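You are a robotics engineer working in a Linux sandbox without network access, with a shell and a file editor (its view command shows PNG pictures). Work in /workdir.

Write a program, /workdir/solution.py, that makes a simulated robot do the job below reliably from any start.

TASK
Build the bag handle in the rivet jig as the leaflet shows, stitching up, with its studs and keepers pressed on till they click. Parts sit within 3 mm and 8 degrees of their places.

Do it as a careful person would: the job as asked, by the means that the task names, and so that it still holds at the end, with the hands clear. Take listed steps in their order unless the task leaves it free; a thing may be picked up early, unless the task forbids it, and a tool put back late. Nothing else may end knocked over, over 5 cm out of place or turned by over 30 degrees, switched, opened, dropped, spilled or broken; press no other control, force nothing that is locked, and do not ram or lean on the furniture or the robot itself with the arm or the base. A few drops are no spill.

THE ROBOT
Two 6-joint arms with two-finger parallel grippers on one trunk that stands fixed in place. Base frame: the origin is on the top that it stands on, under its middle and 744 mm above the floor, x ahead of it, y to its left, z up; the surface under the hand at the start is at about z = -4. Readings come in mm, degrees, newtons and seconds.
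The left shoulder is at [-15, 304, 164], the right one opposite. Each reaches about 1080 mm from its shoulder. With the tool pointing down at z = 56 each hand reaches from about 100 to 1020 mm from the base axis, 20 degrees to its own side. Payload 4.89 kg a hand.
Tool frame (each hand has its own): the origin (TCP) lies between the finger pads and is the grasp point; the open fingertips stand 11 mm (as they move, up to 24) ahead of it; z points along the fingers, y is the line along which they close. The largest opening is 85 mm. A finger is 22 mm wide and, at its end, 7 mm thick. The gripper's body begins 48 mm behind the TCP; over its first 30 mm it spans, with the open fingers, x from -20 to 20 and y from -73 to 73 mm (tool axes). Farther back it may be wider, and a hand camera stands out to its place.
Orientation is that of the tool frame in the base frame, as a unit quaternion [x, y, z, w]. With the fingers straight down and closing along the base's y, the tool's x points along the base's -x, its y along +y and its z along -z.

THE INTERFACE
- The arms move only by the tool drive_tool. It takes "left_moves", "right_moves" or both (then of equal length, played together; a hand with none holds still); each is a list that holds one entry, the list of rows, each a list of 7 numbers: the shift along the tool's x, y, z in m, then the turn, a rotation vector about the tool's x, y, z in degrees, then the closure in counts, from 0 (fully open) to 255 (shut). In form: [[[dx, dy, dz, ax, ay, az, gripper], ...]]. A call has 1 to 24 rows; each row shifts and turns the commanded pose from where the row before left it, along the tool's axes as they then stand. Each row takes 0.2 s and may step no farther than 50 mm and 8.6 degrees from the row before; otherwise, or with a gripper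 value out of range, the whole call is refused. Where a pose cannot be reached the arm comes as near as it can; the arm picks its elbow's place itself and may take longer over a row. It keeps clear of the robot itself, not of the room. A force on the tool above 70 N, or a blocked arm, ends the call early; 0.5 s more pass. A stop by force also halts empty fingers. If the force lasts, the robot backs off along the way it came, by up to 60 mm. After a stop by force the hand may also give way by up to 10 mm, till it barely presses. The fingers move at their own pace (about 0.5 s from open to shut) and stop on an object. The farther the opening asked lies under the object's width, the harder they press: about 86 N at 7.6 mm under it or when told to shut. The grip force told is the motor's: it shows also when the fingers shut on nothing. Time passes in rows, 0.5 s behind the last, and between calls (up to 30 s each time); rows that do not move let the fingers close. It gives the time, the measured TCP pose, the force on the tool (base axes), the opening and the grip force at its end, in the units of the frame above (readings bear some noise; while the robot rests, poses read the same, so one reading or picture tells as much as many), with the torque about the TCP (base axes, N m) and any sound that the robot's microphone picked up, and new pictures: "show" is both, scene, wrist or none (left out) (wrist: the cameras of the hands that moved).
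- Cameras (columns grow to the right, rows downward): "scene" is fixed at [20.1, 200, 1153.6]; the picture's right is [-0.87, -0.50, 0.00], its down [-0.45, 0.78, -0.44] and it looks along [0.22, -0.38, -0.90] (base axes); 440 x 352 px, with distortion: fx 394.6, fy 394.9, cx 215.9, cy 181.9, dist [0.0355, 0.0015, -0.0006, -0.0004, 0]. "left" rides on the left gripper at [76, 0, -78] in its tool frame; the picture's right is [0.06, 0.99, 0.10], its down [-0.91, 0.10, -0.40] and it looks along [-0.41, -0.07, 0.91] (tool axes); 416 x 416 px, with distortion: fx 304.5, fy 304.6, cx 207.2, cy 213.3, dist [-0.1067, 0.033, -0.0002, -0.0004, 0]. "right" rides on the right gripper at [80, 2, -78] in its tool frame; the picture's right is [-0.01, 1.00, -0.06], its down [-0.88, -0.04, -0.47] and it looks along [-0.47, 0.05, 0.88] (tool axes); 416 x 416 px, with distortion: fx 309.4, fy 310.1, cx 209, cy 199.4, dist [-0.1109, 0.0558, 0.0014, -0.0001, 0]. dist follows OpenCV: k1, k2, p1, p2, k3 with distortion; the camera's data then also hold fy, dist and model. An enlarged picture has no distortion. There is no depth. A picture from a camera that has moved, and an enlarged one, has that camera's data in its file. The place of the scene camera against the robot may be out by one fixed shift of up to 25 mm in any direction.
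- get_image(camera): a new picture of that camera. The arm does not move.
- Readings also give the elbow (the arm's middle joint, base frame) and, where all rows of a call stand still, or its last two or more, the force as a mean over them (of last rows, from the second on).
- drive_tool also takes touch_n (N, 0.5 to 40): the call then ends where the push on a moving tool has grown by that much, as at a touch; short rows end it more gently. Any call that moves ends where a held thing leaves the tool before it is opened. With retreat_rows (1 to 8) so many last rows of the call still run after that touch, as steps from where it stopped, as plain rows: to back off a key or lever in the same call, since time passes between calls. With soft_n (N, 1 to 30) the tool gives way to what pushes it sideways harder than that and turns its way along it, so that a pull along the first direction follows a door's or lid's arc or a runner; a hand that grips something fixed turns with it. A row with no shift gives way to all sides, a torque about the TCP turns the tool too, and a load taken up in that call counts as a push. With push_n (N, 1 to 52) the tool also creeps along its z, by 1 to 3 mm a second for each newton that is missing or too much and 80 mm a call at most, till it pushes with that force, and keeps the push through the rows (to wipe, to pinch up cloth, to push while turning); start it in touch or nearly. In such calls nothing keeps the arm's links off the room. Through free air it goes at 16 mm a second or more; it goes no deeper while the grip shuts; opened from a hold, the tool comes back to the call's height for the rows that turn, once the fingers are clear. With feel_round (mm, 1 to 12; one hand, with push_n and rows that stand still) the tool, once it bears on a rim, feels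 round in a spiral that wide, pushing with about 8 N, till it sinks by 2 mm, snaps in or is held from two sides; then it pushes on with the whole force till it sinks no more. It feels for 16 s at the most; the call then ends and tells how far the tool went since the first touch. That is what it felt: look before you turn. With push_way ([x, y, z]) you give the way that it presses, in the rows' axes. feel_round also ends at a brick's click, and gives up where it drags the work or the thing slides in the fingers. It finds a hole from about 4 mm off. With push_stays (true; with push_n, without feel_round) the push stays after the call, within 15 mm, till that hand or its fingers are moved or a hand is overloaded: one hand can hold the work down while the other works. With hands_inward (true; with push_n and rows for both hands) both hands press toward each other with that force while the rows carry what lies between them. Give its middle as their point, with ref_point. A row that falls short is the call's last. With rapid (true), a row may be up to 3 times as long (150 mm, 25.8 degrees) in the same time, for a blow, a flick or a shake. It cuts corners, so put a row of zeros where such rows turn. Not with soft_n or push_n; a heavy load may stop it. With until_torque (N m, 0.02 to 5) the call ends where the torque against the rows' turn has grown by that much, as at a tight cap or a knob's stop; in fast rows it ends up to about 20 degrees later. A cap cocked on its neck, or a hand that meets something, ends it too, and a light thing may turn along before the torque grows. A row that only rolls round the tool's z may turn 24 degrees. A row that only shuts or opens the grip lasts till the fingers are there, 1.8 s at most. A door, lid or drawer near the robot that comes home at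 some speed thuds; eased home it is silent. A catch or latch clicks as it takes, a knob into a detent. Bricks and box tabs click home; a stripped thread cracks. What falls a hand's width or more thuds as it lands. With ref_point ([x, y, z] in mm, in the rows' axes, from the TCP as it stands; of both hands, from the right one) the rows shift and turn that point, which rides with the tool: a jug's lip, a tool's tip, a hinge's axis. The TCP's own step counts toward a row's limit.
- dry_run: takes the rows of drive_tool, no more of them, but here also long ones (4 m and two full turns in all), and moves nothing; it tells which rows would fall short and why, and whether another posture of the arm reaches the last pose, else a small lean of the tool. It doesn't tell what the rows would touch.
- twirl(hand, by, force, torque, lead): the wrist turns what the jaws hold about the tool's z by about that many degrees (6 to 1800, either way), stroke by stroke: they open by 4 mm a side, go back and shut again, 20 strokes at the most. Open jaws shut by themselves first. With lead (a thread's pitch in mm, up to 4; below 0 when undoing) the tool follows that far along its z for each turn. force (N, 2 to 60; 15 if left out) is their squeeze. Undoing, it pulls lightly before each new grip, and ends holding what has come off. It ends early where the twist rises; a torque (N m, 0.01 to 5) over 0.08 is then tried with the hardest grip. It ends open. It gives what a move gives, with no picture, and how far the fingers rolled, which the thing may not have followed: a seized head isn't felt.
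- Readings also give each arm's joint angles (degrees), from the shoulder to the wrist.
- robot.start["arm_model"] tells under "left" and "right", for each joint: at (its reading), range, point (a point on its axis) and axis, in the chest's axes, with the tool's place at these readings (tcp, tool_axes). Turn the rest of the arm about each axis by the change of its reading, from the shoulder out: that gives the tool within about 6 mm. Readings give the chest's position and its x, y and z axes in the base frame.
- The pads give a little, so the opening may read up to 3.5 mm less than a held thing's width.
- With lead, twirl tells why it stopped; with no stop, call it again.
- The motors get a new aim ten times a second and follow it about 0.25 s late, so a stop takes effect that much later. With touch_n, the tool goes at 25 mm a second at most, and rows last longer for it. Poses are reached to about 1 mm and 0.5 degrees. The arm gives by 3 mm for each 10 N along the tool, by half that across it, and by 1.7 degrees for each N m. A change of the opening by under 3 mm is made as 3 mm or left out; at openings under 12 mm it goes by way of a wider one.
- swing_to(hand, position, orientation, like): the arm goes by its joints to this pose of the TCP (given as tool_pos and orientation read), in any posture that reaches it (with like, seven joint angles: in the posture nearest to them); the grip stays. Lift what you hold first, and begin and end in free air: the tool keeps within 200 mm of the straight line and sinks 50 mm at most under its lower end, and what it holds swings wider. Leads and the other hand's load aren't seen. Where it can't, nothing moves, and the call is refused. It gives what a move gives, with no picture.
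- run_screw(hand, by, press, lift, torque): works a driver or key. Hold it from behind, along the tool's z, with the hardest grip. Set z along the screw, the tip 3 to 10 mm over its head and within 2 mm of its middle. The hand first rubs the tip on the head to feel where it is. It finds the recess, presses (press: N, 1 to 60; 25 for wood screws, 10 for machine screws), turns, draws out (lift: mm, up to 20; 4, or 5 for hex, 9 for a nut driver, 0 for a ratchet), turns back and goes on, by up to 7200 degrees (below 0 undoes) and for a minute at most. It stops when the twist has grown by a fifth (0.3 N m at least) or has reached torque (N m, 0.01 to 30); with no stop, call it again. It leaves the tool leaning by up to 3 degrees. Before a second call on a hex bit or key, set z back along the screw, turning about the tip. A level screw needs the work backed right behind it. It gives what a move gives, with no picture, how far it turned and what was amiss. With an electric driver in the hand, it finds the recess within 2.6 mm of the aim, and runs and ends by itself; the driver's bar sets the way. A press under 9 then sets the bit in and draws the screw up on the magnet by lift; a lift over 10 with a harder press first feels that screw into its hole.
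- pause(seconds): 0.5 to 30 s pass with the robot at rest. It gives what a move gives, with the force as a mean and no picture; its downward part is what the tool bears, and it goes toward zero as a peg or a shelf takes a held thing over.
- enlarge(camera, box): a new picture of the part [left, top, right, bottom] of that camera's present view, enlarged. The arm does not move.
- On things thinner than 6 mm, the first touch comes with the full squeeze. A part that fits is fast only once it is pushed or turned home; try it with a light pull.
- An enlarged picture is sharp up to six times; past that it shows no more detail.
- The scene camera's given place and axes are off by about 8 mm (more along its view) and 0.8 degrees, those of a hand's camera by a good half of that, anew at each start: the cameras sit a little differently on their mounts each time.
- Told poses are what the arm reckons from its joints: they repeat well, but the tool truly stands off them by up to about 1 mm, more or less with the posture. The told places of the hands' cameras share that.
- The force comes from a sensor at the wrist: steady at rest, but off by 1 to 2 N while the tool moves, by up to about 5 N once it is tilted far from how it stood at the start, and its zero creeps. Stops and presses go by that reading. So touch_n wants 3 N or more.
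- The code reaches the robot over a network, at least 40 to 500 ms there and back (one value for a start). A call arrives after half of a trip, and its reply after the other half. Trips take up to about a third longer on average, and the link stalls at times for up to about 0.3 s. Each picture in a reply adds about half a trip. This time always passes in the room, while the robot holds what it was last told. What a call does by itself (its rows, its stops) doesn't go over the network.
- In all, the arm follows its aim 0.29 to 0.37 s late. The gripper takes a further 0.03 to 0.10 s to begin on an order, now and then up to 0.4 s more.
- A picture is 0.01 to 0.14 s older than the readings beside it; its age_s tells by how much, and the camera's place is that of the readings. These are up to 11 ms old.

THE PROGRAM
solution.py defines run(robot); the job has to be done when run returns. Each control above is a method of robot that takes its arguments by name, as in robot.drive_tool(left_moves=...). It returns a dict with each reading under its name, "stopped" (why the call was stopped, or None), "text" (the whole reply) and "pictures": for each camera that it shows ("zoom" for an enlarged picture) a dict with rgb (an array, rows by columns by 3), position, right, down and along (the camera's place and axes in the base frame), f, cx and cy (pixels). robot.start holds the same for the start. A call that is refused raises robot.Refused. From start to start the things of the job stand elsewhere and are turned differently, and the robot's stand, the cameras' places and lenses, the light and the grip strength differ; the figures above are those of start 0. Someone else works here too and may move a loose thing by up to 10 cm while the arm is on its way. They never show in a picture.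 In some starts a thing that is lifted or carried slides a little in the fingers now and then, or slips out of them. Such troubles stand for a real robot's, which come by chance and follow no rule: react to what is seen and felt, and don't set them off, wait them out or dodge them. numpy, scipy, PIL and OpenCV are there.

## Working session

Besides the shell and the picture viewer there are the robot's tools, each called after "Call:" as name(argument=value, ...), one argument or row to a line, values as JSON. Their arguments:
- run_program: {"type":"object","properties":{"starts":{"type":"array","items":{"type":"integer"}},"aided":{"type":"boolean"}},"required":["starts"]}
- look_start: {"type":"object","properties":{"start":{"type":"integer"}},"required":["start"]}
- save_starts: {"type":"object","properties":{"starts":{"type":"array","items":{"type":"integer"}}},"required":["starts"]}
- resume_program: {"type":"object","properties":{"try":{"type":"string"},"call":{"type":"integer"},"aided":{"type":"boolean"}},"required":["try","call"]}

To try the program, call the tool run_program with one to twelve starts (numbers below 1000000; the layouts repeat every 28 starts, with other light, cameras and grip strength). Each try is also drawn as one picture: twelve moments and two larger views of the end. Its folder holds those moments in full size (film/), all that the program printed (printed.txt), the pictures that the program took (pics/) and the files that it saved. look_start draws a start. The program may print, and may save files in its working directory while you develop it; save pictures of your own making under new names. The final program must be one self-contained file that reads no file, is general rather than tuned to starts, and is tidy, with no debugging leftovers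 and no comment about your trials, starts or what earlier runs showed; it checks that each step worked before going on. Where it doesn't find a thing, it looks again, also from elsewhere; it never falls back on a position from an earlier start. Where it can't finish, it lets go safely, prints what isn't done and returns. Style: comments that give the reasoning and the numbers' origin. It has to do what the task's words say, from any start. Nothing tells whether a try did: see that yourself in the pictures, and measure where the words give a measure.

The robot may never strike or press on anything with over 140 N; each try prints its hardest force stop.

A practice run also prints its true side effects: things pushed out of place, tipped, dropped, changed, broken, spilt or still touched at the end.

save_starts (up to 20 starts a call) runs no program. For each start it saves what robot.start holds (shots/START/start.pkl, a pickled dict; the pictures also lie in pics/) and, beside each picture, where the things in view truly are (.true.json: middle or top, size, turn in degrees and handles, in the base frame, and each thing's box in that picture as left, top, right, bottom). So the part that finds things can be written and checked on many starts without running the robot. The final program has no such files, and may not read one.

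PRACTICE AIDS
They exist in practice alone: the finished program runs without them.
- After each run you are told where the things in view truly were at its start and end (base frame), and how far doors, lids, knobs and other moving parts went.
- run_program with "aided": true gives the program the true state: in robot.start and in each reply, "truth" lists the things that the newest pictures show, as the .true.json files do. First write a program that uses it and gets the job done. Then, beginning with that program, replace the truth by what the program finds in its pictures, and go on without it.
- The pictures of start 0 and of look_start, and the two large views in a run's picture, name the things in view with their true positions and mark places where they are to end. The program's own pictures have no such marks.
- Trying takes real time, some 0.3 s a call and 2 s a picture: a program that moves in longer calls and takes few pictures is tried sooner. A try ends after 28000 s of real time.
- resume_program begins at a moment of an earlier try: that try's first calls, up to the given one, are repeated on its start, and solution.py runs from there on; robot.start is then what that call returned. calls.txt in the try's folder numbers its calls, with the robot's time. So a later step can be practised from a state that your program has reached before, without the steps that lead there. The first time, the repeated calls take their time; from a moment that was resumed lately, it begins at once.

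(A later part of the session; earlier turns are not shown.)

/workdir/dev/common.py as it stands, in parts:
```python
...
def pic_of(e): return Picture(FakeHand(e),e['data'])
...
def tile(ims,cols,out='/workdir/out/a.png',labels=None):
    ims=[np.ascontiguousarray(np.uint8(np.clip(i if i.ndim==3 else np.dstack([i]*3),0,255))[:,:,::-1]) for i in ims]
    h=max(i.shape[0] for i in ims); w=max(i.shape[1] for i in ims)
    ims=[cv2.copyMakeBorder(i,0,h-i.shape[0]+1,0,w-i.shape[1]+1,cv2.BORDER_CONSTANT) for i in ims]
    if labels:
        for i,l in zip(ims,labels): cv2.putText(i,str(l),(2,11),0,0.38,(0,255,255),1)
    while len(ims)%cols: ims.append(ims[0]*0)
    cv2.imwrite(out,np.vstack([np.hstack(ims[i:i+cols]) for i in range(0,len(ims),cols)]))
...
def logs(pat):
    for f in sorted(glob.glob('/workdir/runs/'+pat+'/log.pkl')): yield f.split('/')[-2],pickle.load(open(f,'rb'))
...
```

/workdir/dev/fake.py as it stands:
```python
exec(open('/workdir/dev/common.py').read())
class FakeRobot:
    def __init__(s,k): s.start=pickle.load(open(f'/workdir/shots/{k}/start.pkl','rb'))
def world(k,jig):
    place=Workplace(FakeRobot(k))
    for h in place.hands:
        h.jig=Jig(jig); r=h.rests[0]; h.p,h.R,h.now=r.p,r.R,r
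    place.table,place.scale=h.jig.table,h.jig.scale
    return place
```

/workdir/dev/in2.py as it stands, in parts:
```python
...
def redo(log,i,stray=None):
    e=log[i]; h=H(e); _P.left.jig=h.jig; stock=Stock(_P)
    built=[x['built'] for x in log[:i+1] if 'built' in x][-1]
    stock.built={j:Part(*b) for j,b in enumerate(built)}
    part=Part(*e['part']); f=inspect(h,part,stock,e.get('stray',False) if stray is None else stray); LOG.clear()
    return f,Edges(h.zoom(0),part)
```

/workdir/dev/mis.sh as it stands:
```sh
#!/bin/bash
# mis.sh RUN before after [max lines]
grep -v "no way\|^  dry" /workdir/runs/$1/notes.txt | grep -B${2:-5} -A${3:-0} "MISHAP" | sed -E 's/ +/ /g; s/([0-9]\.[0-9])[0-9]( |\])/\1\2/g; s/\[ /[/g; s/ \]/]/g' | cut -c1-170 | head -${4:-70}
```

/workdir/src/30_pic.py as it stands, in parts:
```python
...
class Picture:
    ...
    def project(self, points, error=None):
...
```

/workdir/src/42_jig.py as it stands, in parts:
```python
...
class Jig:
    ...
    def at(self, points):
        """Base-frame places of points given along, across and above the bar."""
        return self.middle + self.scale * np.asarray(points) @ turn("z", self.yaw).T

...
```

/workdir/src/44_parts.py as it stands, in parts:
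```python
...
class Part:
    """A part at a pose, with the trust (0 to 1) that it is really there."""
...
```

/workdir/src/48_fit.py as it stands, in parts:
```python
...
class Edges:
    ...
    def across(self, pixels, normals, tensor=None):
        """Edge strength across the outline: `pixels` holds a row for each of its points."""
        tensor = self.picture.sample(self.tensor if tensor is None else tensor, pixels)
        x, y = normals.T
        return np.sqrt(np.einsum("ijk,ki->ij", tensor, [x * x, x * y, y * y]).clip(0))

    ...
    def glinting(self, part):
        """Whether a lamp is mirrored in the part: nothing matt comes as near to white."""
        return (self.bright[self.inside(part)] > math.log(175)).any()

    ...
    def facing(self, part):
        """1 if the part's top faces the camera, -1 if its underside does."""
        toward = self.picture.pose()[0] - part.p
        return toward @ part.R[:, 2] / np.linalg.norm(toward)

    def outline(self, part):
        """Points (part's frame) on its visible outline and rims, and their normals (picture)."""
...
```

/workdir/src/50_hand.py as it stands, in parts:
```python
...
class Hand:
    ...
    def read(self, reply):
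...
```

```bash
cd /workdir && ls runs | tail -12; dev/mis.sh 026_start26 6 0 110
```

```text
021_start6
021_start7
022_start2
023_start12
024_start12
025_start12
026_start11
026_start12
026_start26
026_start27
026_start6
026_start7
hover stud 0.7 [254.3 286.5 -0.6] left 0 15 0 (140, -8, 0) t 701.2
inspect 93 stud [252.1 289.5 10.3] [-2.1 3.0 11.0] yaw -27.9 slant 127.8 trust 0.2 0.5 stray
hover stud 0.5 [252.1 289.5 10.3] left 0 15 0 (180, -8, 0) t 707.9
inspect 94 stud [252.4 290.2 10.3] [0.2 0.6 -0.0] yaw 9.4 slant 127.8 trust 0.5 0.5 stray
 >> 713.8 stopped in row 3 (left hand): touch
 bumped [2.4 -0.3 15.2] [-0.5 0.6 0.8]
MISHAP the dome stud could not be got between the fingers [254.5 290. 40.2] 713.8
--
inspect 97 stud [252.9 282.1 10.3] [0.9 -8.2 -0.0] yaw 64.8 slant 136.5 trust 0.5 0.6 stray
hover stud 0.6 [252.9 282.1 10.3] left 0 15 0 (0, -50, 0) t 754.8
inspect 98 stud [252.2 281.6 10.3] [-0.6 -0.5 0.0] yaw 9.4 slant 136.5 trust 0.5 0.5 stray
 >> 761.5 stopped in row 4 (left hand): touch
 bumped [-0.1 -0.2 2.0] [0.5 -0.7 0.4]
 grip [-0.1 -1.8 2.3] w -3.1 0.1 [-1.1 -1.3 5.4] [-0.0 -0.8 24.1]
MISHAP the dome stud was not gripped as planned [242.6 265.8 25.8] 762.6
--
hover stud 0.6 [268.9 282.0 11.2] right 0 14 -7 (40, 0, 0) t 826.6
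inspect 106 stud [267.9 281.7 11.2] [-0.9 -0.2 -0.] yaw 18.9 slant 148.8 trust 0.5 0.5 stray
hover stud 0.5 [81.9 -313.7 -0.6] left 0 15 -7 (0, 16, 0) t 888.1
inspect 107 stud [82.1 -314.7 -0.7] [0.1 -1.0 -0.1] yaw 0.0 slant 0.0 trust 0.8 0.8 
 grip [-0.3 -0.0 -0.2] w -0.2 17.4 [-0.4 0.8 -0.4] [-0.8 0.3 27.4]
 >> 896.4 heard: thud | stopped in row 3 (left hand): the held thing left the tool
MISHAP the dome stud slipped out of the fingers [82.3 -298.9 91.8] 896.4
--
hover stud 0.4 [225.9 35.2 -0.6] right 0 15 0 (180, -24, 0) t 1027.6
inspect 120 stud [193.8 37.4 16.2] [-32.1 2.2 16.9] yaw 109.8 slant 130.9 trust 0.0 0.6 stray
hover stud 0.6 [193.8 37.4 16.2] right 0 14 7 (20, -40, 0) t 1036.5
inspect 121 stud [195.7 28.7 16.2] [1.9 -8.7 0.0] yaw 15.2 slant 130.9 trust 0.5 0.5 stray
 >> 1042.6 stopped in row 4 (right hand): touch
 bumped [3.3 0.8 3.8] [0.4 -0.4 3.8]
MISHAP the dome stud could not be got between the fingers [223. 32.9 34.7] 1042.6
--
inspect 162 stud [589.6 625.7 8.1] [-23.7 11.8 8.7] yaw -169.2 slant 103.3 trust 0.2 0.6 
hover stud 0.6 [589.6 625.7 8.1] left 0 14 0 (80, 16, 0) t 1450.0
inspect 163 stud [581.0 616.7 6.7] [-8.6 -8.9 -1.4] yaw 147.4 slant 88.1 trust 0.5 0.6 stray
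hover stud 0.6 [581.0 616.7 6.7] left 0 14 0 (300, 16, 0) t 1456.6
inspect 164 stud [595.1 615.9 6.7] [14.1 -0.8 0.0] yaw 6.7 slant 88.4 trust 0.4 0.5 stray
 grip [-0.1 -0.4 -0.4] w -3.4 0.2 [-0.7 0.5 -0.5] [1.2 -2.7 18.8]
MISHAP the dome stud was not gripped as planned [590.4 616. 25.2] 1464.0
--
inspect 167 stud [602.5 642.5 6.8] [7.3 26.6 0.1] yaw -135.5 slant 85.8 trust 0.4 0.6 stray
hover stud 0.6 [602.5 642.5 6.8] left 0 14 0 (40, 24, 0) t 1493.3
inspect 168 stud [601.8 669.7 6.6] [-0.7 27.2 -0.2] yaw -9.8 slant 88.8 trust 0.4 0.5 stray
hover stud 0.5 [601.8 669.7 6.6] left 0 14 0 (60, 24, 0) t 1499.6
inspect 169 stud [607.5 672.1 6.6] [5.6 2.4 0.0] yaw -0.2 slant 88.8 trust 0.5 0.5 stray
 grip [0.3 0.4 0.8] w -3.7 0.2 [-0.2 0.4 -0.7] [2.4 2.6 20.9]
MISHAP the dome stud was not gripped as planned [601.6 668.8 26.8] 1506.8
--
view 205 left [481.1 139.5 303.5] 734 t 1764.1
hover stud 0.3 [550. 642.8 -0.6] left 0 15 0 (120, 0, 0) t 1770.4
inspect 206 stud [550.3 625.3 11.0] [0.3 -17.4 11.7] yaw 102.6 slant 150.1 trust 0.2 0.5 stray
hover stud 0.5 [550.3 625.3 11.0] left 0 15 0 (0, 0, 0) t 1776.0
inspect 207 stud [541.2 626.3 11.0] [-9.1 1.0 0.0] yaw -3.2 slant 150.1 trust 0.5 0.5 stray
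 grip [-0.3 0.2 -0.0] w -3.4 0.0 [-0.6 1. 0.2] [1.3 -0.3 12.4]
MISHAP the dome stud was not gripped as planned [542.5 626.9 23.5] 1783.4
--
inspect 215 stud [503.0 678.7 10.3] [-26.2 -5.7 0.9] yaw 158.6 slant 129.2 trust 0.1 0.5 stray
hover stud 0.5 [503.0 678.7 10.3] left 0 15 0 (180, 0, 0) t 1846.1
inspect 216 stud [487.3 675.9 10.4] [-15.7 -2.8 0.1] yaw -63.4 slant 127.2 trust 0.3 0.6 stray
hover stud 0.6 [487.3 675.9 10.4] left 0 15 0 (0, -40, 0) t 1859.5
inspect 217 stud [480.4 682.3 10.4] [-6.8 6.4 -0.0] yaw 11.9 slant 127.2 trust 0.5 0.5 stray
 grip [0.0 -0.1 -0.1] w -3.4 0.1 [-1.3 0.4 0.8] [2.2 0.0 21.0]
MISHAP the dome stud was not gripped as planned [480.6 667.1 25.1] 1866.6
view 218 left [453.0 561.5 165.6] 1087 t 1871.2
view 219 left [437.7 633.4 211.4] 1058 t 1879.5
hover stud 1.0 [480.4 682.7 9.4] left 0 14 7 (240, 0, 0) t 1886.4
inspect 220 stud [466.5 688.1 9.4] [-13.9 5.3 0.0] yaw -9.4 slant 119.2 trust 0.3 0.7 stray
 grip [0.0 -0.1 -0.7] w -3.4 0.0 [-0.9 0.7 -0.1] [5.3 -2.7 13.3]
MISHAP the dome stud was not gripped as planned [460.7 689.5 22.8] 1893.8
```

```bash
cd /workdir && grep -n -B6 -A6 "70 N" runs/026_start11/notes.txt | cut -c1-220 | head -40; cat runs/026_start26/printed.txt | head -30
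```

```text
181-  felt [-0.88 -0.16  2.36] [ 1.1 -1.4  8.3]
182-   >> 858.2 stopped in row 12 (right hand): touch
183-  top [0.54 0.2  1.77] [-0.3 -0.6  1.6]
184-  press 12 [ 266.1 -189.6   68.6] [-0.5 -1.4 13.7]
185-  press 22 [ 266.3 -189.4   68.4] [-0.7 -1.9 22.3]
186-  press 36 [ 267.1 -189.2   68. ] [-1.6 -3.  36.5]
187:   >> 866.9 heard: snap | stopped in row 4 (right hand): the force on the tool passed its limit at 70 N (the readings are from after the stop)
188-  press 52 [ 266.7 -189.1   68. ] [-1.1 -0.7  2.9]
189-hover stud 0.97 [339.9  -38.77  -2.21] right 0 15 0 (100, 0, 0) t 872.9
190-inspect 84 stud [340.45 -38.29  -2.13] [0.56 0.48 0.08] yaw 0.0 slant 0.0 trust 0.86 0.86 
191-  grip [-0.65  0.09  0.14] w -0.13 17.2 [ 0.1 -0.5  0.4] [-0.81 -0.37 24.32]
192-held 85 [ 0.08  0.43 24.36] [0.89 0.47 0.04] [ 0.02 -0.02 -0.  ] trust 0.95 0.95 w 15.6
193-held 86 [-0.11  0.19 24.33] [-0.19 -0.24 -0.03] [-0.05 -0.01 -0.  ] trust 0.97 0.97 w 15.6
Trying again: the dome stud could not be got between the fingers.
Trying again: the dome stud was not gripped as planned.
Trying again: the dome stud slipped out of the fingers.
Trying again: the dome stud could not be got between the fingers.
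Trying again: the dome stud was not gripped as planned.
Trying again: the dome stud was not gripped as planned.
Trying again: the dome stud was not gripped as planned.
Trying again: the dome stud was not gripped as planned.
Trying again: the dome stud was not gripped as planned.
FAILED the dome stud was not gripped as planned ['stud', 'keeper', 'keeper']
```

```bash
cd /workdir && ls runs/026_start26 runs/026_start26/film | head -40; grep -n "no grasp\|hover stud\|set down\|^view\|inspect .* stud" runs/026_start26/notes.txt | sed -E 's/ +/ /g' | cut -c1-150 | head -90
```

```text
runs/026_start26:
calls.txt
film
film.png
log.pkl
notes.txt
pics
printed.txt
solution.py
trace.pkl

runs/026_start26/film:
00_0s.png
01_49s.png
02_98s.png
03_176s.png
04_278s.png
05_430s.png
06_694s.png
07_857s.png
08_1059s.png
09_1311s.png
10_1620s.png
11_1908s.png
10:view 23 right [229.78 92.14 312.2 ] 987 t 91.5
11:view 24 right [ 228.16 -247.92 317.03] 861 t 100.9
12:view 25 left [336.79 400.96 324.58] 649 t 112.3
13:view 26 left [154.29 42.98 320.44] 608 t 128.6
14:view 27 right [ 266.23 -371.37 306.74] 478 t 145.5
15:view 28 left [187.35 647.42 318.42] 372 t 160.7
16:view 29 left [ 52.72 -20.63 328.01] 261 t 169.4
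17:view 30 left [531.29 284.25 263.22] 0 t 174.6
18:view 31 right [ 283.22 -541.41 322.98] 0 t 182.8
100:view 68 left [ 87.84 -34.75 296.05] 0 t 482.9
101:view 69 left [ 60.08 627.79 275.55] 0 t 498.9
112:hover stud 0.99 [264.6 100.45 -0.65] left 0 15 0 (120, 0, 0) t 537.4
113:inspect 75 stud [264.47 101.14 -0.68] [-0.12 0.69 -0.04] yaw 0.0 slant 0.0 trust 1.01 1.01 
124:hover stud 0.99 [ 302.86 -411.58 -0.65] right 0 15 0 (200, -8, 0) t 570.0
125:inspect 78 stud [ 303.29 -411.3 -0.6 ] [0.43 0.29 0.04] yaw 0.0 slant 0.0 trust 0.97 0.97 
135:hover stud 0.99 [273.48 -78.22 -0.65] right 0 15 0 (120, 0, 0) t 607.2
136:inspect 81 stud [273.24 -78.11 -0.7 ] [-0.24 0.11 -0.05] yaw 0.0 slant 0.0 trust 0.82 0.82 
147:hover stud 0.98 [306.83 -91.42 -0.65] right 0 15 0 (180, 0, 0) t 636.5
148:inspect 84 stud [334.02 -95.89 11.56] [27.19 -4.47 12.2 ] yaw 0.01 slant 179.99 trust -0.1 0.23 
149:view 85 right [337.94 -36.39 166.13] 1114 t 640.6
150:view 86 right [ 276.19 -163.88 217.07] 1062 t 645.3
151:hover stud 0.96 [353.03 -24.43 -0.65] left 0 15 0 (140, 0, 0) t 650.1
152:inspect 87 stud [352.94 -24.26 -0.72] [-0.09 0.17 -0.07] yaw -0.0 slant 0.0 trust 1.01 1.01 stray
163:hover stud 0.65 [217.8 278.24 -0.65] left 0 15 0 (100, -8, 0) t 683.6
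164:inspect 90 stud [247.56 276.56 10.38] [29.76 -1.68 11.02] yaw -56.56 slant 141.8 trust 0.04 0.55 
165:view 91 left [250.99 254.54 183.56] 1072 t 695.8
166:view 92 left [292.09 330.82 222.8 ] 999 t 698.1
167:hover stud 0.71 [254.32 286.5 -0.65] left 0 15 0 (140, -8, 0) t 701.2
168:inspect 93 stud [252.16 289.59 10.37] [-2.15 3.09 11.01] yaw -27.94 slant 127.81 trust 0.21 0.57 stray
169:hover stud 0.57 [252.16 289.59 10.37] left 0 15 0 (180, -8, 0) t 707.9
170:inspect 94 stud [252.42 290.26 10.36] [ 0.26 0.68 -0.01] yaw 9.4 slant 127.81 trust 0.56 0.56 stray
174:view 95 left [306.69 244.19 171.97] 1091 t 719.0
175:view 96 left [304.61 326.88 189.81] 1035 t 721.7
176:hover stud 1.0 [251.94 290.43 10.4 ] right 0 14 0 (260, 0, 0) t 737.7
177:inspect 97 stud [252.92 282.19 10.35] [ 0.98 -8.24 -0.06] yaw 64.84 slant 136.57 trust 0.53 0.61 stray
178:hover stud 0.61 [252.92 282.19 10.35] left 0 15 0 (0, -50, 0) t 754.8
179:inspect 98 stud [252.28 281.62 10.37] [-0.64 -0.57 0.02] yaw 9.43 slant 136.57 trust 0.56 0.56 stray
184:view 99 left [260.27 253.74 188.39] 1061 t 769.0
185:view 100 left [313.45 336.23 214.83] 980 t 771.6
186:hover stud 1.0 [252.36 281.72 10.26] left 0 15 0 (0, -50, 0) t 779.6
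187:inspect 101 stud [266.97 274.05 10.8 ] [14.61 -7.67 0.54] yaw 1.97 slant 146.48 trust 0.42 0.63 stray
188:hover stud 0.63 [266.97 274.05 10.8 ] left 0 14 0 (120, 0, 0) t 790.9
189:inspect 102 stud [270.51 279.39 6.61] [ 3.53 5.34 -4.19] yaw 101.32 slant 85.54 trust 0.45 0.57 stray
190:hover stud 0.57 [270.51 279.39 6.61] left 0 15 0 (0, -40, 0) t 796.0
191:inspect 103 stud [268.39 278.77 10.91] [-2.12 -0.62 4.3 ] yaw -145.68 slant 149.05 trust 0.31 0.66 stray
192:hover stud 0.66 [268.39 278.77 10.91] right 0 15 0 (0, -50, 0) t 812.9
193:inspect 104 stud [255.05 288.31 6.67] [-13.34 9.54 -4.25] yaw 145.06 slant 89.7 trust 0.44 0.55 stray
194:hover stud 0.82 [269.6 278.92 -0.65] right 0 15 0 (340, 0, 0) t 819.3
195:inspect 105 stud [268.93 282.03 11.28] [-0.68 3.11 11.93] yaw -58.36 slant 148.82 trust 0.16 0.6 stray
196:hover stud 0.6 [268.93 282.03 11.28] right 0 14 -7 (40, 0, 0) t 826.6
197:inspect 106 stud [267.99 281.74 11.28] [-0.94 -0.29 -0. ] yaw 18.98 slant 148.82 trust 0.51 0.51 stray
213:hover stud 0.5 [ 81.98 -313.72 -0.65] left 0 15 -7 (0, 16, 0) t 888.1
214:inspect 107 stud [ 82.12 -314.77 -0.76] [ 0.14 -1.05 -0.12] yaw 0.0 slant 0.0 trust 0.88 0.88 
218:view 108 right [ 163.05 -214.75 161.21] 1113 t 911.0
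219:view 109 right [ 119.02 -206.15 183.35] 1081 t 915.3
220:hover stud 1.0 [ 82.28 -307.27 -0.65] left 0 15 0 (340, 16, 0) t 928.7
221:inspect 110 stud [ 63.48 -325.59 11.68] [-18.8 -18.32 12.33] yaw -0.11 slant 178.98 trust 0.04 0.4 stray
222:view 111 right [ 266.86 -474.14 207.07] 1010 t 946.2
223:hover stud 0.43 [196.8 181.49 -0.65] left 0 15 0 (220, 0, 0) t 951.5
224:inspect 112 stud [208.11 176.14 12.6 ] [11.31 -5.35 13.24] yaw 131.73 slant 88.61 trust -0.03 0.59 
225:hover stud 0.59 [208.11 176.14 12.6 ] left 0 15 0 (0, -50, 0) t 958.8
226:inspect 113 stud [191.67 160.59 9.35] [-16.44 -15.55 -3.24] yaw -0.46 slant 118.37 trust 0.37 0.67 stray
227:hover stud 0.67 [191.67 160.59 9.35] left 0 15 0 (0, -40, 0) t 966.1
228:inspect 114 stud [191.04 148.5 12.5 ] [ -0.63 -12.1 3.15] yaw -179.61 slant 81.54 trust 0.53 0.79 stray
231:hover stud 0.79 [191.04 148.5 12.5 ] right 0 15 0 (0, -50, 0) t 985.3
232:inspect 115 stud [181.75 148.41 31.51] [-9.29 -0.08 19.01] yaw 164.4 slant 151.24 trust -0.53 0.64 stray
233:hover stud 0.41 [218.4 -89.3 -0.65] right 0 15 0 (260, 16, 0) t 993.1
234:inspect 116 stud [186.33 -91.1 16.37] [-32.07 -1.79 17.01] yaw 157.08 slant 135.85 trust 0.09 0.55 stray
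235:hover stud 0.55 [186.33 -91.1 16.37] right 0 14 7 (340, -40, 0) t 1004.6
236:inspect 117 stud [199.22 -63.6 41.98] [12.88 27.5 25.61] yaw -142.01 slant 151.29 trust 0.45 0.71 stray
237:hover stud 0.71 [199.22 -63.6 41.98] right 0 14 0 (120, -16, 0) t 1012.3
238:inspect 118 stud [194.28 -53.71 41.97] [-4.94 9.89 -0.02] yaw 22.2 slant 151.29 trust 0.45 0.45 stray
239:view 119 right [ 61.6 -115.65 315.44] 923 t 1023.7
240:hover stud 0.4 [225.9 35.2 -0.65] right 0 15 0 (180, -24, 0) t 1027.6
241:inspect 120 stud [193.8 37.4 16.28] [-32.1 2.2 16.93] yaw 109.89 slant 130.91 trust 0.05 0.62 stray
242:hover stud 0.62 [193.8 37.4 16.28] right 0 14 7 (20, -40, 0) t 1036.5
243:inspect 121 stud [195.77 28.71 16.29] [ 1.97 -8.7 0.01] yaw 15.25 slant 130.91 trust 0.58 0.58 stray
247:view 122 right [233.49 -21.73 183.48] 1093 t 1050.3
248:view 123 right [200.98 52.02 205.34] 1062 t 1054.4
249:hover stud 1.0 [196.06 28.65 16.28] right 0 15 0 (0, -50, 0) t 1061.5
250:inspect 124 stud [196.71 23.14 17.4 ] [ 0.65 -5.51 1.12] yaw 2.06 slant 176.87 trust -0.33 0.51 stray
251:view 125 right [157.46 24.46 260.38] 1018 t 1066.5
252:hover stud 0.52 [221.8 29.26 5.23] right 0 15 7 (180, -8, 0) t 1070.4
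253:inspect 126 stud [195.51 22.77 12.55] [-26.29 -6.49 7.32] yaw 176.74 slant 83.64 trust 0.0 0.54 stray
254:hover stud 0.47 [226.3 104.26 5.23] right 0 15 0 (140, 0, 0) t 1076.3
255:inspect 127 stud [203.78 103.02 12.59] [-22.52 -1.24 7.36] yaw 166.95 slant 90.57 trust 0.12 0.54 stray
256:view 128 right [340.22 229.1 299. ] 865 t 1089.7
257:hover stud 0.4 [217.3 -47.99 5.23] right 0 15 0 (220, 0, 0) t 1098.5
258:inspect 129 stud [194.56 -46.21 8.23] [-22.74 1.78 3. ] yaw -179.84 slant 103.67 trust 0.12 0.41 stray
259:hover stud 0.39 [376.28 722.67 -0.65] left 0 15 0 (240, 0, 0) t 1105.7
```

View /workdir/runs/026_start26/film.png

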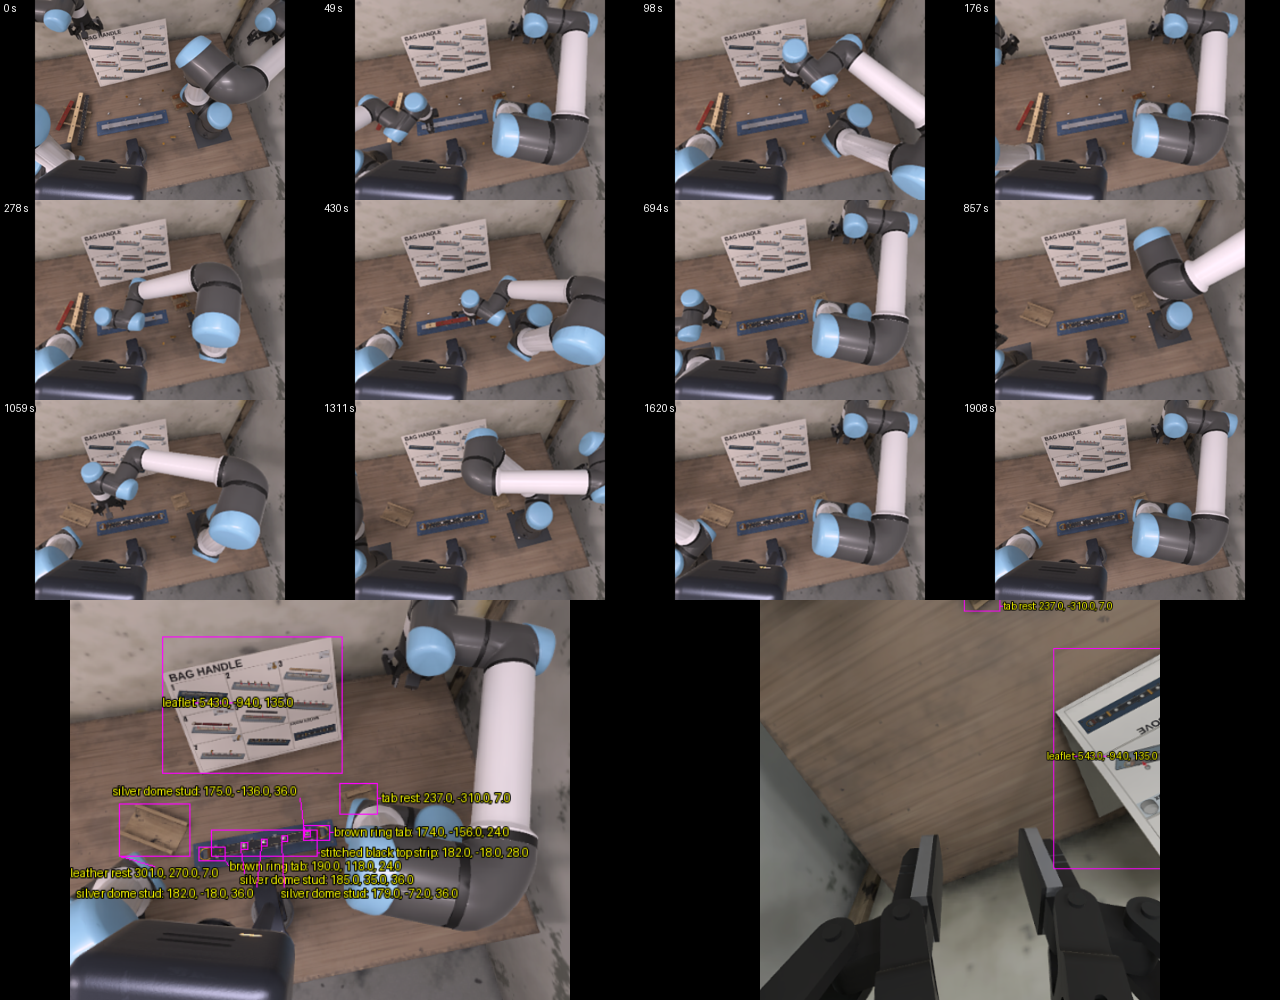

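```bash
cd /workdir && python3 dev/show.py 330 026_start26 90 93 103 107 108 109 110 112 114 117 162 207 && cat dev/show.py dev/common.py dev/in2.py
```

```text
exec(open('/workdir/dev/common.py').read())
size=int(sys.argv[1]); ims=[];lab=[]
for a in sys.argv[2:]:
    if '_' in a: (s,log),=logs(a); continue
    i=int(a); e=log[i]; P=pic_of(e)
    if 'fit' in e: f=Part(*e['fit']); ims.append(draw(Edges(P,f),f,size))
    else: ims.append(np.uint8(255*(cv2.resize(P.rgb,(size,size),interpolation=cv2.INTER_AREA)/255.)**.7))
    lab.append(f"{s[9:]}:{i} {e['tag']}")
tile(ims,min(len(ims),1600//size),labels=lab)
import pickle,glob,re,json,os,sys,time
for f in sorted(glob.glob('/workdir/src/*.py')): exec(compile(open(f).read(),f,'exec'))
np.set_printoptions(precision=2,suppress=True,linewidth=200)
class FakeHand:
    def __init__(s,e): s.p,s.R,s.opening=e['p'],e['R'],e['opening']; s.camera_error=np.array(e.get('error',np.zeros(6))); s.name=e['hand']; s.sign=1 if s.name=='left' else -1
def pic_of(e): return Picture(FakeHand(e),e['data'])
def surveys(pat='runs/009_*'):
    for f in sorted(glob.glob('/workdir/'+pat+'/**/survey.pkl',recursive=True)):
        log,truth=pickle.load(open(f,'rb')); yield int(re.search(r'start(\d+)',f)[1]),log,truth
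def tile(ims,cols,out='/workdir/out/a.png',labels=None):
    ims=[np.ascontiguousarray(np.uint8(np.clip(i if i.ndim==3 else np.dstack([i]*3),0,255))[:,:,::-1]) for i in ims]
    h=max(i.shape[0] for i in ims); w=max(i.shape[1] for i in ims)
    ims=[cv2.copyMakeBorder(i,0,h-i.shape[0]+1,0,w-i.shape[1]+1,cv2.BORDER_CONSTANT) for i in ims]
    if labels:
        for i,l in zip(ims,labels): cv2.putText(i,str(l),(2,11),0,0.38,(0,255,255),1)
    while len(ims)%cols: ims.append(ims[0]*0)
    cv2.imwrite(out,np.vstack([np.hstack(ims[i:i+cols]) for i in range(0,len(ims),cols)]))
_T={}
def truth_of(s):
    if not _T:
        def add(k,t):
            L=_T.setdefault(k%28,[])
            if not any(o['name']==t['name'] and apart(o['centre'],t['centre'])<4 for o in L): L.append(t)
        for k in os.listdir('/workdir/shots'):
            for t in json.load(open(f'/workdir/shots/{k}/pics/000_scene.true.json'))['things']: add(int(k),t)
        for k,log,tr in surveys('runs/*'):
            for t in tr: add(k,t)
    return _T[s%28]
def logs(pat):
    for f in sorted(glob.glob('/workdir/runs/'+pat+'/log.pkl')): yield f.split('/')[-2],pickle.load(open(f,'rb'))
def draw(E,part,size=300,col=(0,255,0)):
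    P=E.picture; k=size/416; im=cv2.resize(P.rgb,(size,size),interpolation=cv2.INTER_AREA if k<1 else cv2.INTER_CUBIC)
    im=np.uint8(255*(im/255.)**0.7)
    pts,n=E.outline(part)
    for u,v in np.int32(np.round((P.project(part.at(pts))+.5)*k-.5)).clip(0,size-1): im[v,u]=col
    return im
exec(open('/workdir/dev/fake.py').read())
QUIET=True
class H(FakeHand):
    def __init__(s,e):
        super().__init__(e); s.e=e; s.jig=Jig(e['jig']); s.other=s; s.reply={'t':0}
    def zoom(s,pts): return Picture(s,s.e['data'])
_P=world(0,[0,0,0,0,1])
def redo(log,i,stray=None):
    e=log[i]; h=H(e); _P.left.jig=h.jig; stock=Stock(_P)
    built=[x['built'] for x in log[:i+1] if 'built' in x][-1]
    stock.built={j:Part(*b) for j,b in enumerate(built)}
    part=Part(*e['part']); f=inspect(h,part,stock,e.get('stray',False) if stray is None else stray); LOG.clear()
    return f,Edges(h.zoom(0),part)
```

View /workdir/out/a.png

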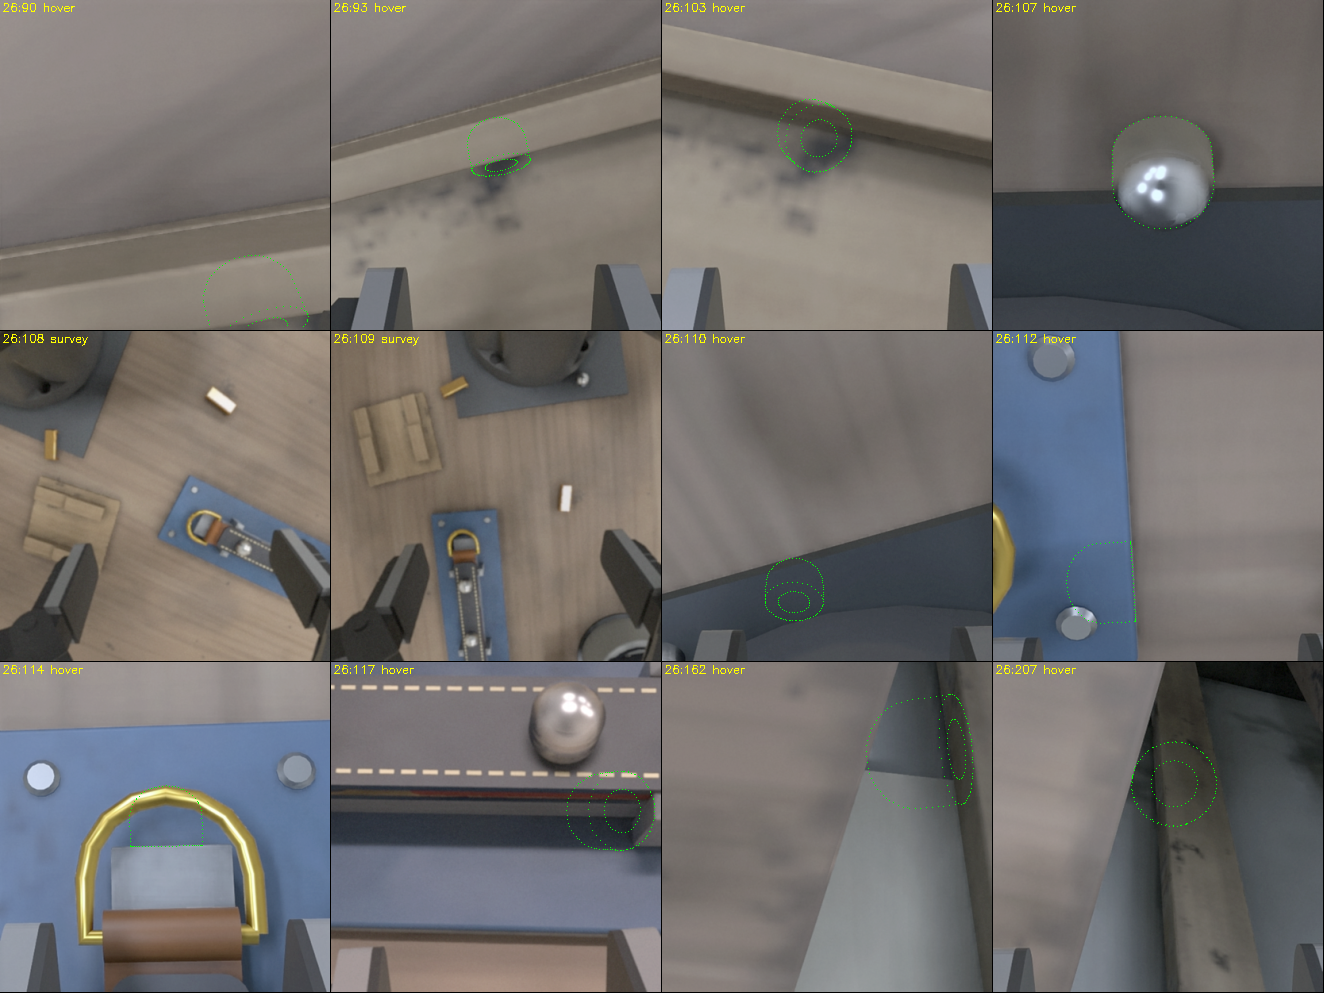

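```bash
cd /workdir && cat dev/tilted.py; python3 dev/tilted.py '02[1-5]*' 2>&1 | tail -40
```

```text
import glob,re,sys
for f in sorted(glob.glob('/workdir/runs/'+sys.argv[1]+'/notes.txt')):
    cur=None
    for l in open(f):
        m=re.match(r'hover (\w+) .* \((-?\d+), (-?\d+)(, -?\d+)?\) t',l)
        if m:
            if cur and len(cur)>1: print(f.split('/')[-2],' | '.join(cur))
            cur=[f'{m[1]} {m[3]} {m[4] or ""}'] if abs(int(m[3]))>=16 else None
        elif cur and re.match(r'PLACE|  felt|MISHAP|set down|check',l): cur.append(re.sub(r'\s+',' ',l.split(']')[0])[:44])
    if cur and len(cur)>1: print(f.split('/')[-2],' | '.join(cur))
021_start10 post -52  | MISHAP something lies in the way of the post
021_start12 post -52  | MISHAP the fingers did not close on the post
021_start12 post -52  | MISHAP the post is not in the fingers [ 387.
021_start12 post -40  | MISHAP something lies in the way of the post
021_start12 post -52  | MISHAP the fingers did not close on the post
021_start12 post -52  | MISHAP the fingers did not close on the post
021_start12 post -52  | MISHAP the post is not in the fingers [ 382.
021_start13 post 24  | MISHAP the fingers did not close on the post
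021_start13 keeper -52  | set down keeper [165.19 35.91 6.06
021_start16 post -16  | PLACE post [0.35 0.11 0.07 |  felt [-0.25 -0.89 0.07 | check 44 post [-0.31 0.48 -0.16
021_start16 post 16  | PLACE post [0.05 0.28 0.13 |  felt [ 0.15 -0.02 0.03 | check 52 post [ 0.27 -0.52 -0.17
021_start16 keeper -16  | PLACE keeper [-0.5 0.33 2.78
021_start2 stud 16  | PLACE stud [-0.25 -0.04 2.65
021_start26 post 16  | PLACE post [-0.17 -0.12 -0.67 |  felt [ 0.23 -1.12 -0.17 | check 43 post [-0. -0.28 -0.21
021_start26 post -16  | PLACE post [-0.31 0.6 0.1  |  felt [-1.11 -1.5 -0.1  | check 47 post [-0.59 0.28 -0.09
021_start26 post 24  | MISHAP the fingers did not close on the post
021_start26 post 24  | MISHAP the fingers did not close on the post
021_start26 post 24  | MISHAP the fingers did not close on the post
021_start26 post 24  | MISHAP the fingers did not close on the post
021_start26 post 32  | MISHAP the fingers did not close on the post
021_start26 post 32  | MISHAP the fingers did not close on the post
021_start3 post -52  | set down post [ 412.77 -140.63 0.74
021_start6 stud 32  | PLACE stud [-0.11 -0.11 6.64 |  felt [-8.41 -1.91 3.54 | MISHAP the stud did not click on [289.3 218.
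021_start6 stud -52  | set down stud [189.49 129.63 5.11
021_start6 stud -52  | set down stud [189.85 127.49 5.9 
021_start6 stud -52  | set down stud [197.97 124.67 5.78
021_start6 stud -52  | MISHAP the fingers did not close on the stud
```

```bash
cd /workdir && cat > dev/studs.py <<'EOF'
exec(open('/workdir/dev/common.py').read())
L=[]
for s,log in logs('02[0-6]*'):
    for i,e in enumerate(log):
        if e['tag']=='hover' and e['part'][0]=='stud' and 'fit' in e:
            f=Part(*e['fit']); L.append((s,i,f.slant,f.trust,e.get('stray')))
print(len(L))
import collections
print(collections.Counter((s, sl>20) for s,i,sl,t,st in L))
pickle.dump(L,open('/workdir/out/studs.pkl','wb'))
print([(i,round(sl),round(t,2)) for s,i,sl,t,st in L if s=='021_start6'])
print([(s,i,round(sl),round(t,2)) for s,i,sl,t,st in L if s not in ('021_start6','026_start26') and (sl>20 or t<0.75)])
EOF
python3 dev/studs.py
```

```text
289
Counter({('026_start26', True): 100, ('021_start6', True): 65, ('021_start6', False): 18, ('021_start27', True): 17, ('021_start27', False): 11, ('021_start10', False): 7, ('021_start13', False): 7, ('021_start16', False): 6, ('026_start26', False): 6, ('026_start6', False): 6, ('020_start4', False): 5, ('020_start8', False): 5, ('021_start2', False): 5, ('021_start3', False): 5, ('021_start5', False): 5, ('026_start11', False): 5, ('026_start12', False): 5, ('026_start27', False): 5, ('026_start7', False): 5, ('021_start10', True): 1})
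[(67, 0, np.float64(0.92)), (70, 0, np.float64(0.9)), (73, 0, np.float64(0.92)), (75, 0, np.float64(0.95)), (78, 0, np.float64(0.99)), (81, 2, np.float64(0.97)), (82, 2, np.float64(0.99)), (86, 0, np.float64(0.0)), (87, 90, np.float64(0.53)), (92, 90, np.float64(0.55)), (93, 89, np.float64(0.55)), (94, 89, np.float64(0.42)), (98, 90, np.float64(0.24)), (102, 90, np.float64(0.42)), (105, 90, np.float64(0.5)), (109, 90, np.float64(0.4)), (113, 0, np.float64(0.4)), (118, 90, np.float64(0.37)), (119, 90, np.float64(0.38)), (123, 89, np.float64(0.42)), (127, 90, np.float64(0.32)), (132, 90, np.float64(0.19)), (137, 90, np.float64(0.3)), (143, 89, np.float64(0.58)), (144, 90, np.float64(0.63)), (145, 90, np.float64(0.67)), (151, 90, np.float64(0.47)), (156, 90, np.float64(0.24)), (160, 89, np.float64(0.53)), (166, 89, np.float64(0.35)), (170, 90, np.float64(0.67)), (171, 90, np.float64(0.53)), (177, 90, np.float64(0.37)), (178, 87, np.float64(0.67)), (179, 89, np.float64(0.44)), (184, 91, np.float64(0.56)), (185, 91, np.float64(0.59)), (186, 90, np.float64(0.62)), (192, 90, np.float64(0.29)), (198, 89, np.float64(0.67)), (199, 89, np.float64(0.71)), (200, 89, np.float64(0.65)), (202, 89, np.float64(0.73)), (203, 91, np.float64(0.68)), (204, 91, np.float64(0.74)), (205, 90, np.float64(0.72)), (206, 90, np.float64(0.73)), (207, 90, np.float64(0.76)), (208, 88, np.float64(0.92)), (209, 88, np.float64(0.71)), (210, 91, np.float64(0.64)), (211, 91, np.float64(0.72)), (212, 91, np.float64(0.56)), (214, 0, np.float64(0.45)), (217, 0, np.float64(0.62)), (222, 90, np.float64(0.78)), (223, 89, np.float64(0.76)), (224, 91, np.float64(0.76)), (228, 89, np.float64(0.36)), (234, 91, np.float64(0.37)), (240, 89, np.float64(0.33)), (246, 90, np.float64(0.36)), (253, 89, np.float64(0.38)), (260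, 90, np.float64(0.45)), (265, 90, np.float64(0.59)), (266, 90, np.float64(0.81)), (267, 0, np.float64(0.77)), (273, 88, np.float64(0.42)), (280, 90, np.float64(0.19)), (287, 0, np.float64(0.31)), (294, 89, np.float64(0.51)), (301, 89, np.float64(0.41)), (308, 89, np.float64(0.4)), (315, 0, np.float64(0.21)), (320, 0, np.float64(0.17)), (325, 0, np.float64(0.21)), (332, 0, np.float64(0.22)), (339, 0, np.float64(0.14)), (346, 89, np.float64(0.42)), (353, 90, np.float64(0.35)), (360, 89, np.float64(0.38)), (368, 89, np.float64(0.18)), (369, 90, np.float64(0.35))]
[('020_start8', 72, 0, np.float64(0.72)), ('020_start8', 78, 0, np.float64(0.73)), ('021_start10', 102, 0, np.float64(0.74)), ('021_start10', 105, 1, np.float64(0.74)), ('021_start10', 106, 1, np.float64(0.71)), ('021_start10', 109, 0, np.float64(0.65)), ('021_start10', 115, 91, np.float64(0.74)), ('021_start10', 117, 0, np.float64(0.72)), ('021_start13', 91, 0, np.float64(0.72)), ('021_start13', 95, 0, np.float64(0.69)), ('021_start27', 72, 0, np.float64(0.68)), ('021_start27', 76, 0, np.float64(0.71)), ('021_start27', 85, 0, np.float64(0.54)), ('021_start27', 87, 0, np.float64(0.26)), ('021_start27', 88, 0, np.float64(0.54)), ('021_start27', 91, 90, np.float64(0.42)), ('021_start27', 92, 90, np.float64(0.36)), ('021_start27', 95, 89, np.float64(0.42)), ('021_start27', 99, 90, np.float64(0.36)), ('021_start27', 104, 0, np.float64(0.28)), ('021_start27', 110, 0, np.float64(0.23)), ('021_start27', 116, 90, np.float64(0.32)), ('021_start27', 118, 90, np.float64(0.53)), ('021_start27', 122, 91, np.float64(0.54)), ('021_start27', 127, 91, np.float64(0.54)), ('021_start27', 131, 0, np.float64(0.0)), ('021_start27', 136, 89, np.float64(0.3)), ('021_start27', 142, 90, np.float64(0.31)), ('021_start27', 147, 90, np.float64(0.38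)), ('021_start27', 148, 91, np.float64(0.56)), ('021_start27', 149, 90, np.float64(0.7)), ('021_start27', 150, 89, np.float64(0.6)), ('021_start27', 156, 89, np.float64(0.28)), ('021_start27', 163, 90, np.float64(0.53)), ('021_start27', 168, 89, np.float64(0.35)), ('021_start3', 107, 0, np.float64(0.74)), ('026_start11', 90, 0, np.float64(0.68)), ('026_start27', 84, 0, np.float64(0.73))]
```

```bash
cd /workdir && cat > dev/raw.py <<'EOF'
exec(open('/workdir/dev/common.py').read())
size=int(sys.argv[1]); ims=[];lab=[]
for a in sys.argv[2:]:
    if '_' in a: (s,log),=logs(a); continue
    i=int(a); e=log[i]; P=pic_of(e)
    ims.append(np.uint8(255*(cv2.resize(P.rgb,(size,size),interpolation=cv2.INTER_AREA)/255.)**.8))
    lab.append(f"{s[9:]}:{i}")
tile(ims,min(len(ims),1500//size),labels=lab)
EOF
python3 dev/raw.py 245 021_start6 198 199 200 202 203 204 205 206 207 208 209 210 211 212 214 217 222 223 224 265 266 267 021_start10 115 021_start27 85
```

```text
(no output)
```

View /workdir/out/a.png

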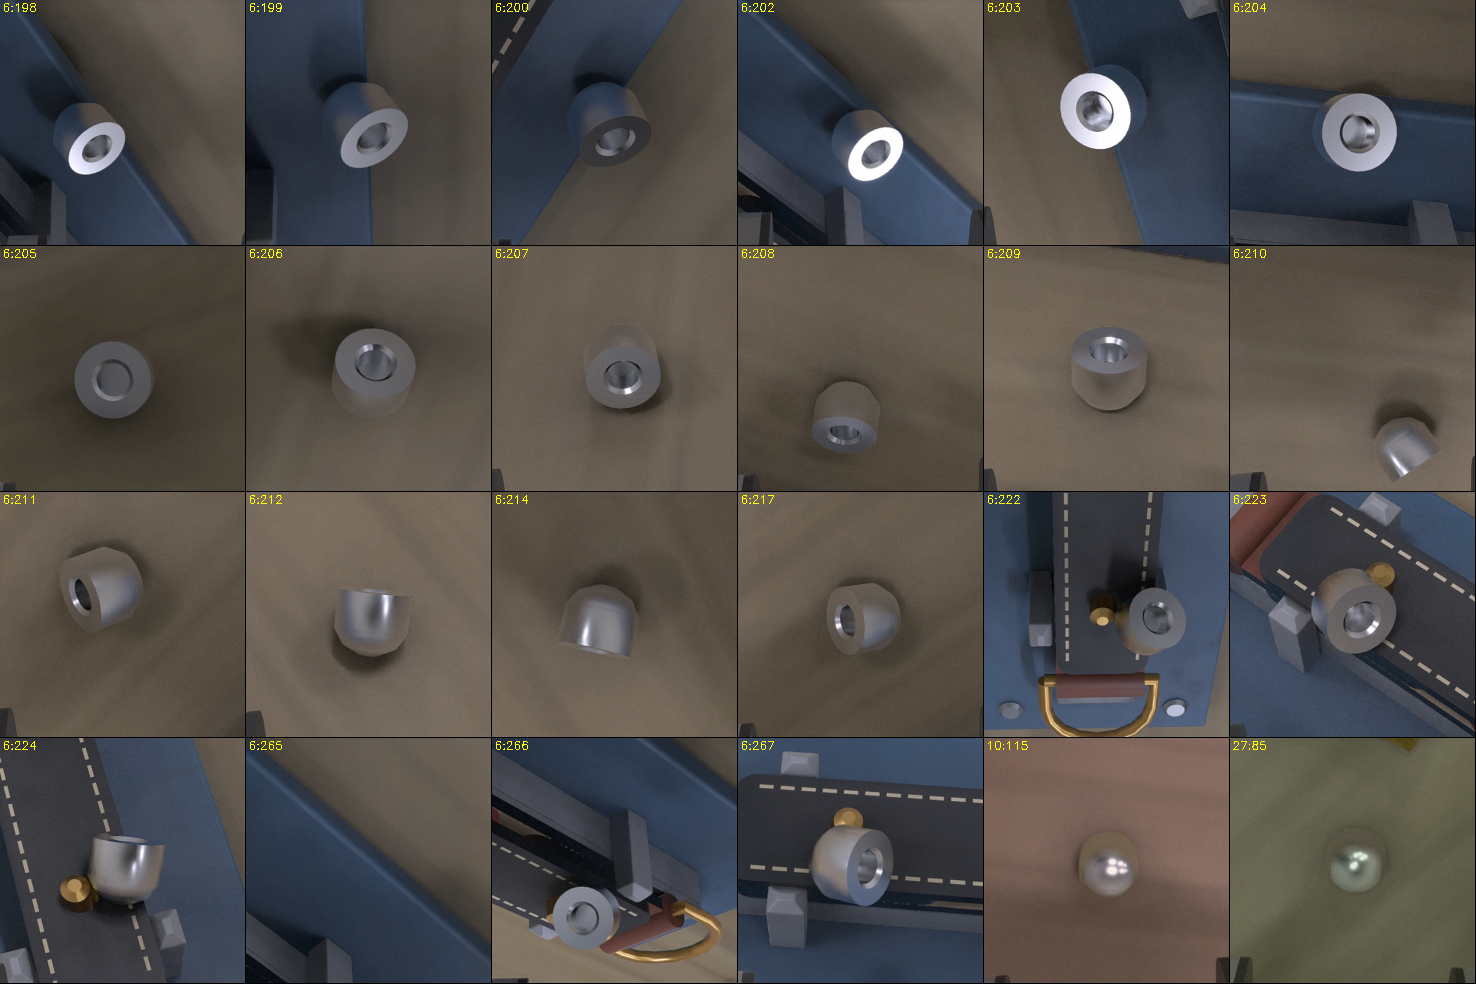

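```bash
cd /workdir && cat > dev/studs2.py <<'EOF'
exec(open('/workdir/dev/in2.py').read())
from multiprocessing import Pool
cv2.setNumThreads(1)
L=pickle.load(open('/workdir/out/studs.pkl','rb'))
LOGS=dict(logs('02[0-6]*'))
def feats(E,f):
    points,normals=E.outline(f)
    if len(points)<20: return None
    offsets=np.linspace(-1,1,41)*max(0.3*E.per_mm,1.5)
    pixels=E.picture.project(f.at(points))[:,None]+normals[:,None]*offsets[:,None]
    s=E.across(pixels,normals); a=E.across(pixels,normals[:,::-1]*(1,-1))
    pk=s.argmax(1); r=np.arange(len(pk))
    ok=(pk%40>0)&(s.max(1)>3.5); ratio=a[r,pk]/s[r,pk]
    return [ok.mean()]+[(ok&(ratio<k)).mean() for k in (0.7,0.5,0.35,0.25)]
def job(k):
    s,i,sl,t,st=L[k]
    f,E=redo(LOGS[s],i,stray=True if (sl>20 or t<0.63 or s=='021_start6' and i>82) else False)
    return (s,i,(f.name,f.p,f.R,f.scale,f.trust),f.slant,E.facing(f),E.glinting(f),feats(E,f))
with Pool(2) as p: R=p.map(job,range(len(L)))
pickle.dump(R,open('/workdir/out/studs2.pkl','wb'))
EOF
time OMP_NUM_THREADS=1 OPENBLAS_NUM_THREADS=1 python3 dev/studs2.py
```

```text
real	4m19.874s
user	7m57.422s
sys	0m5.593s
```

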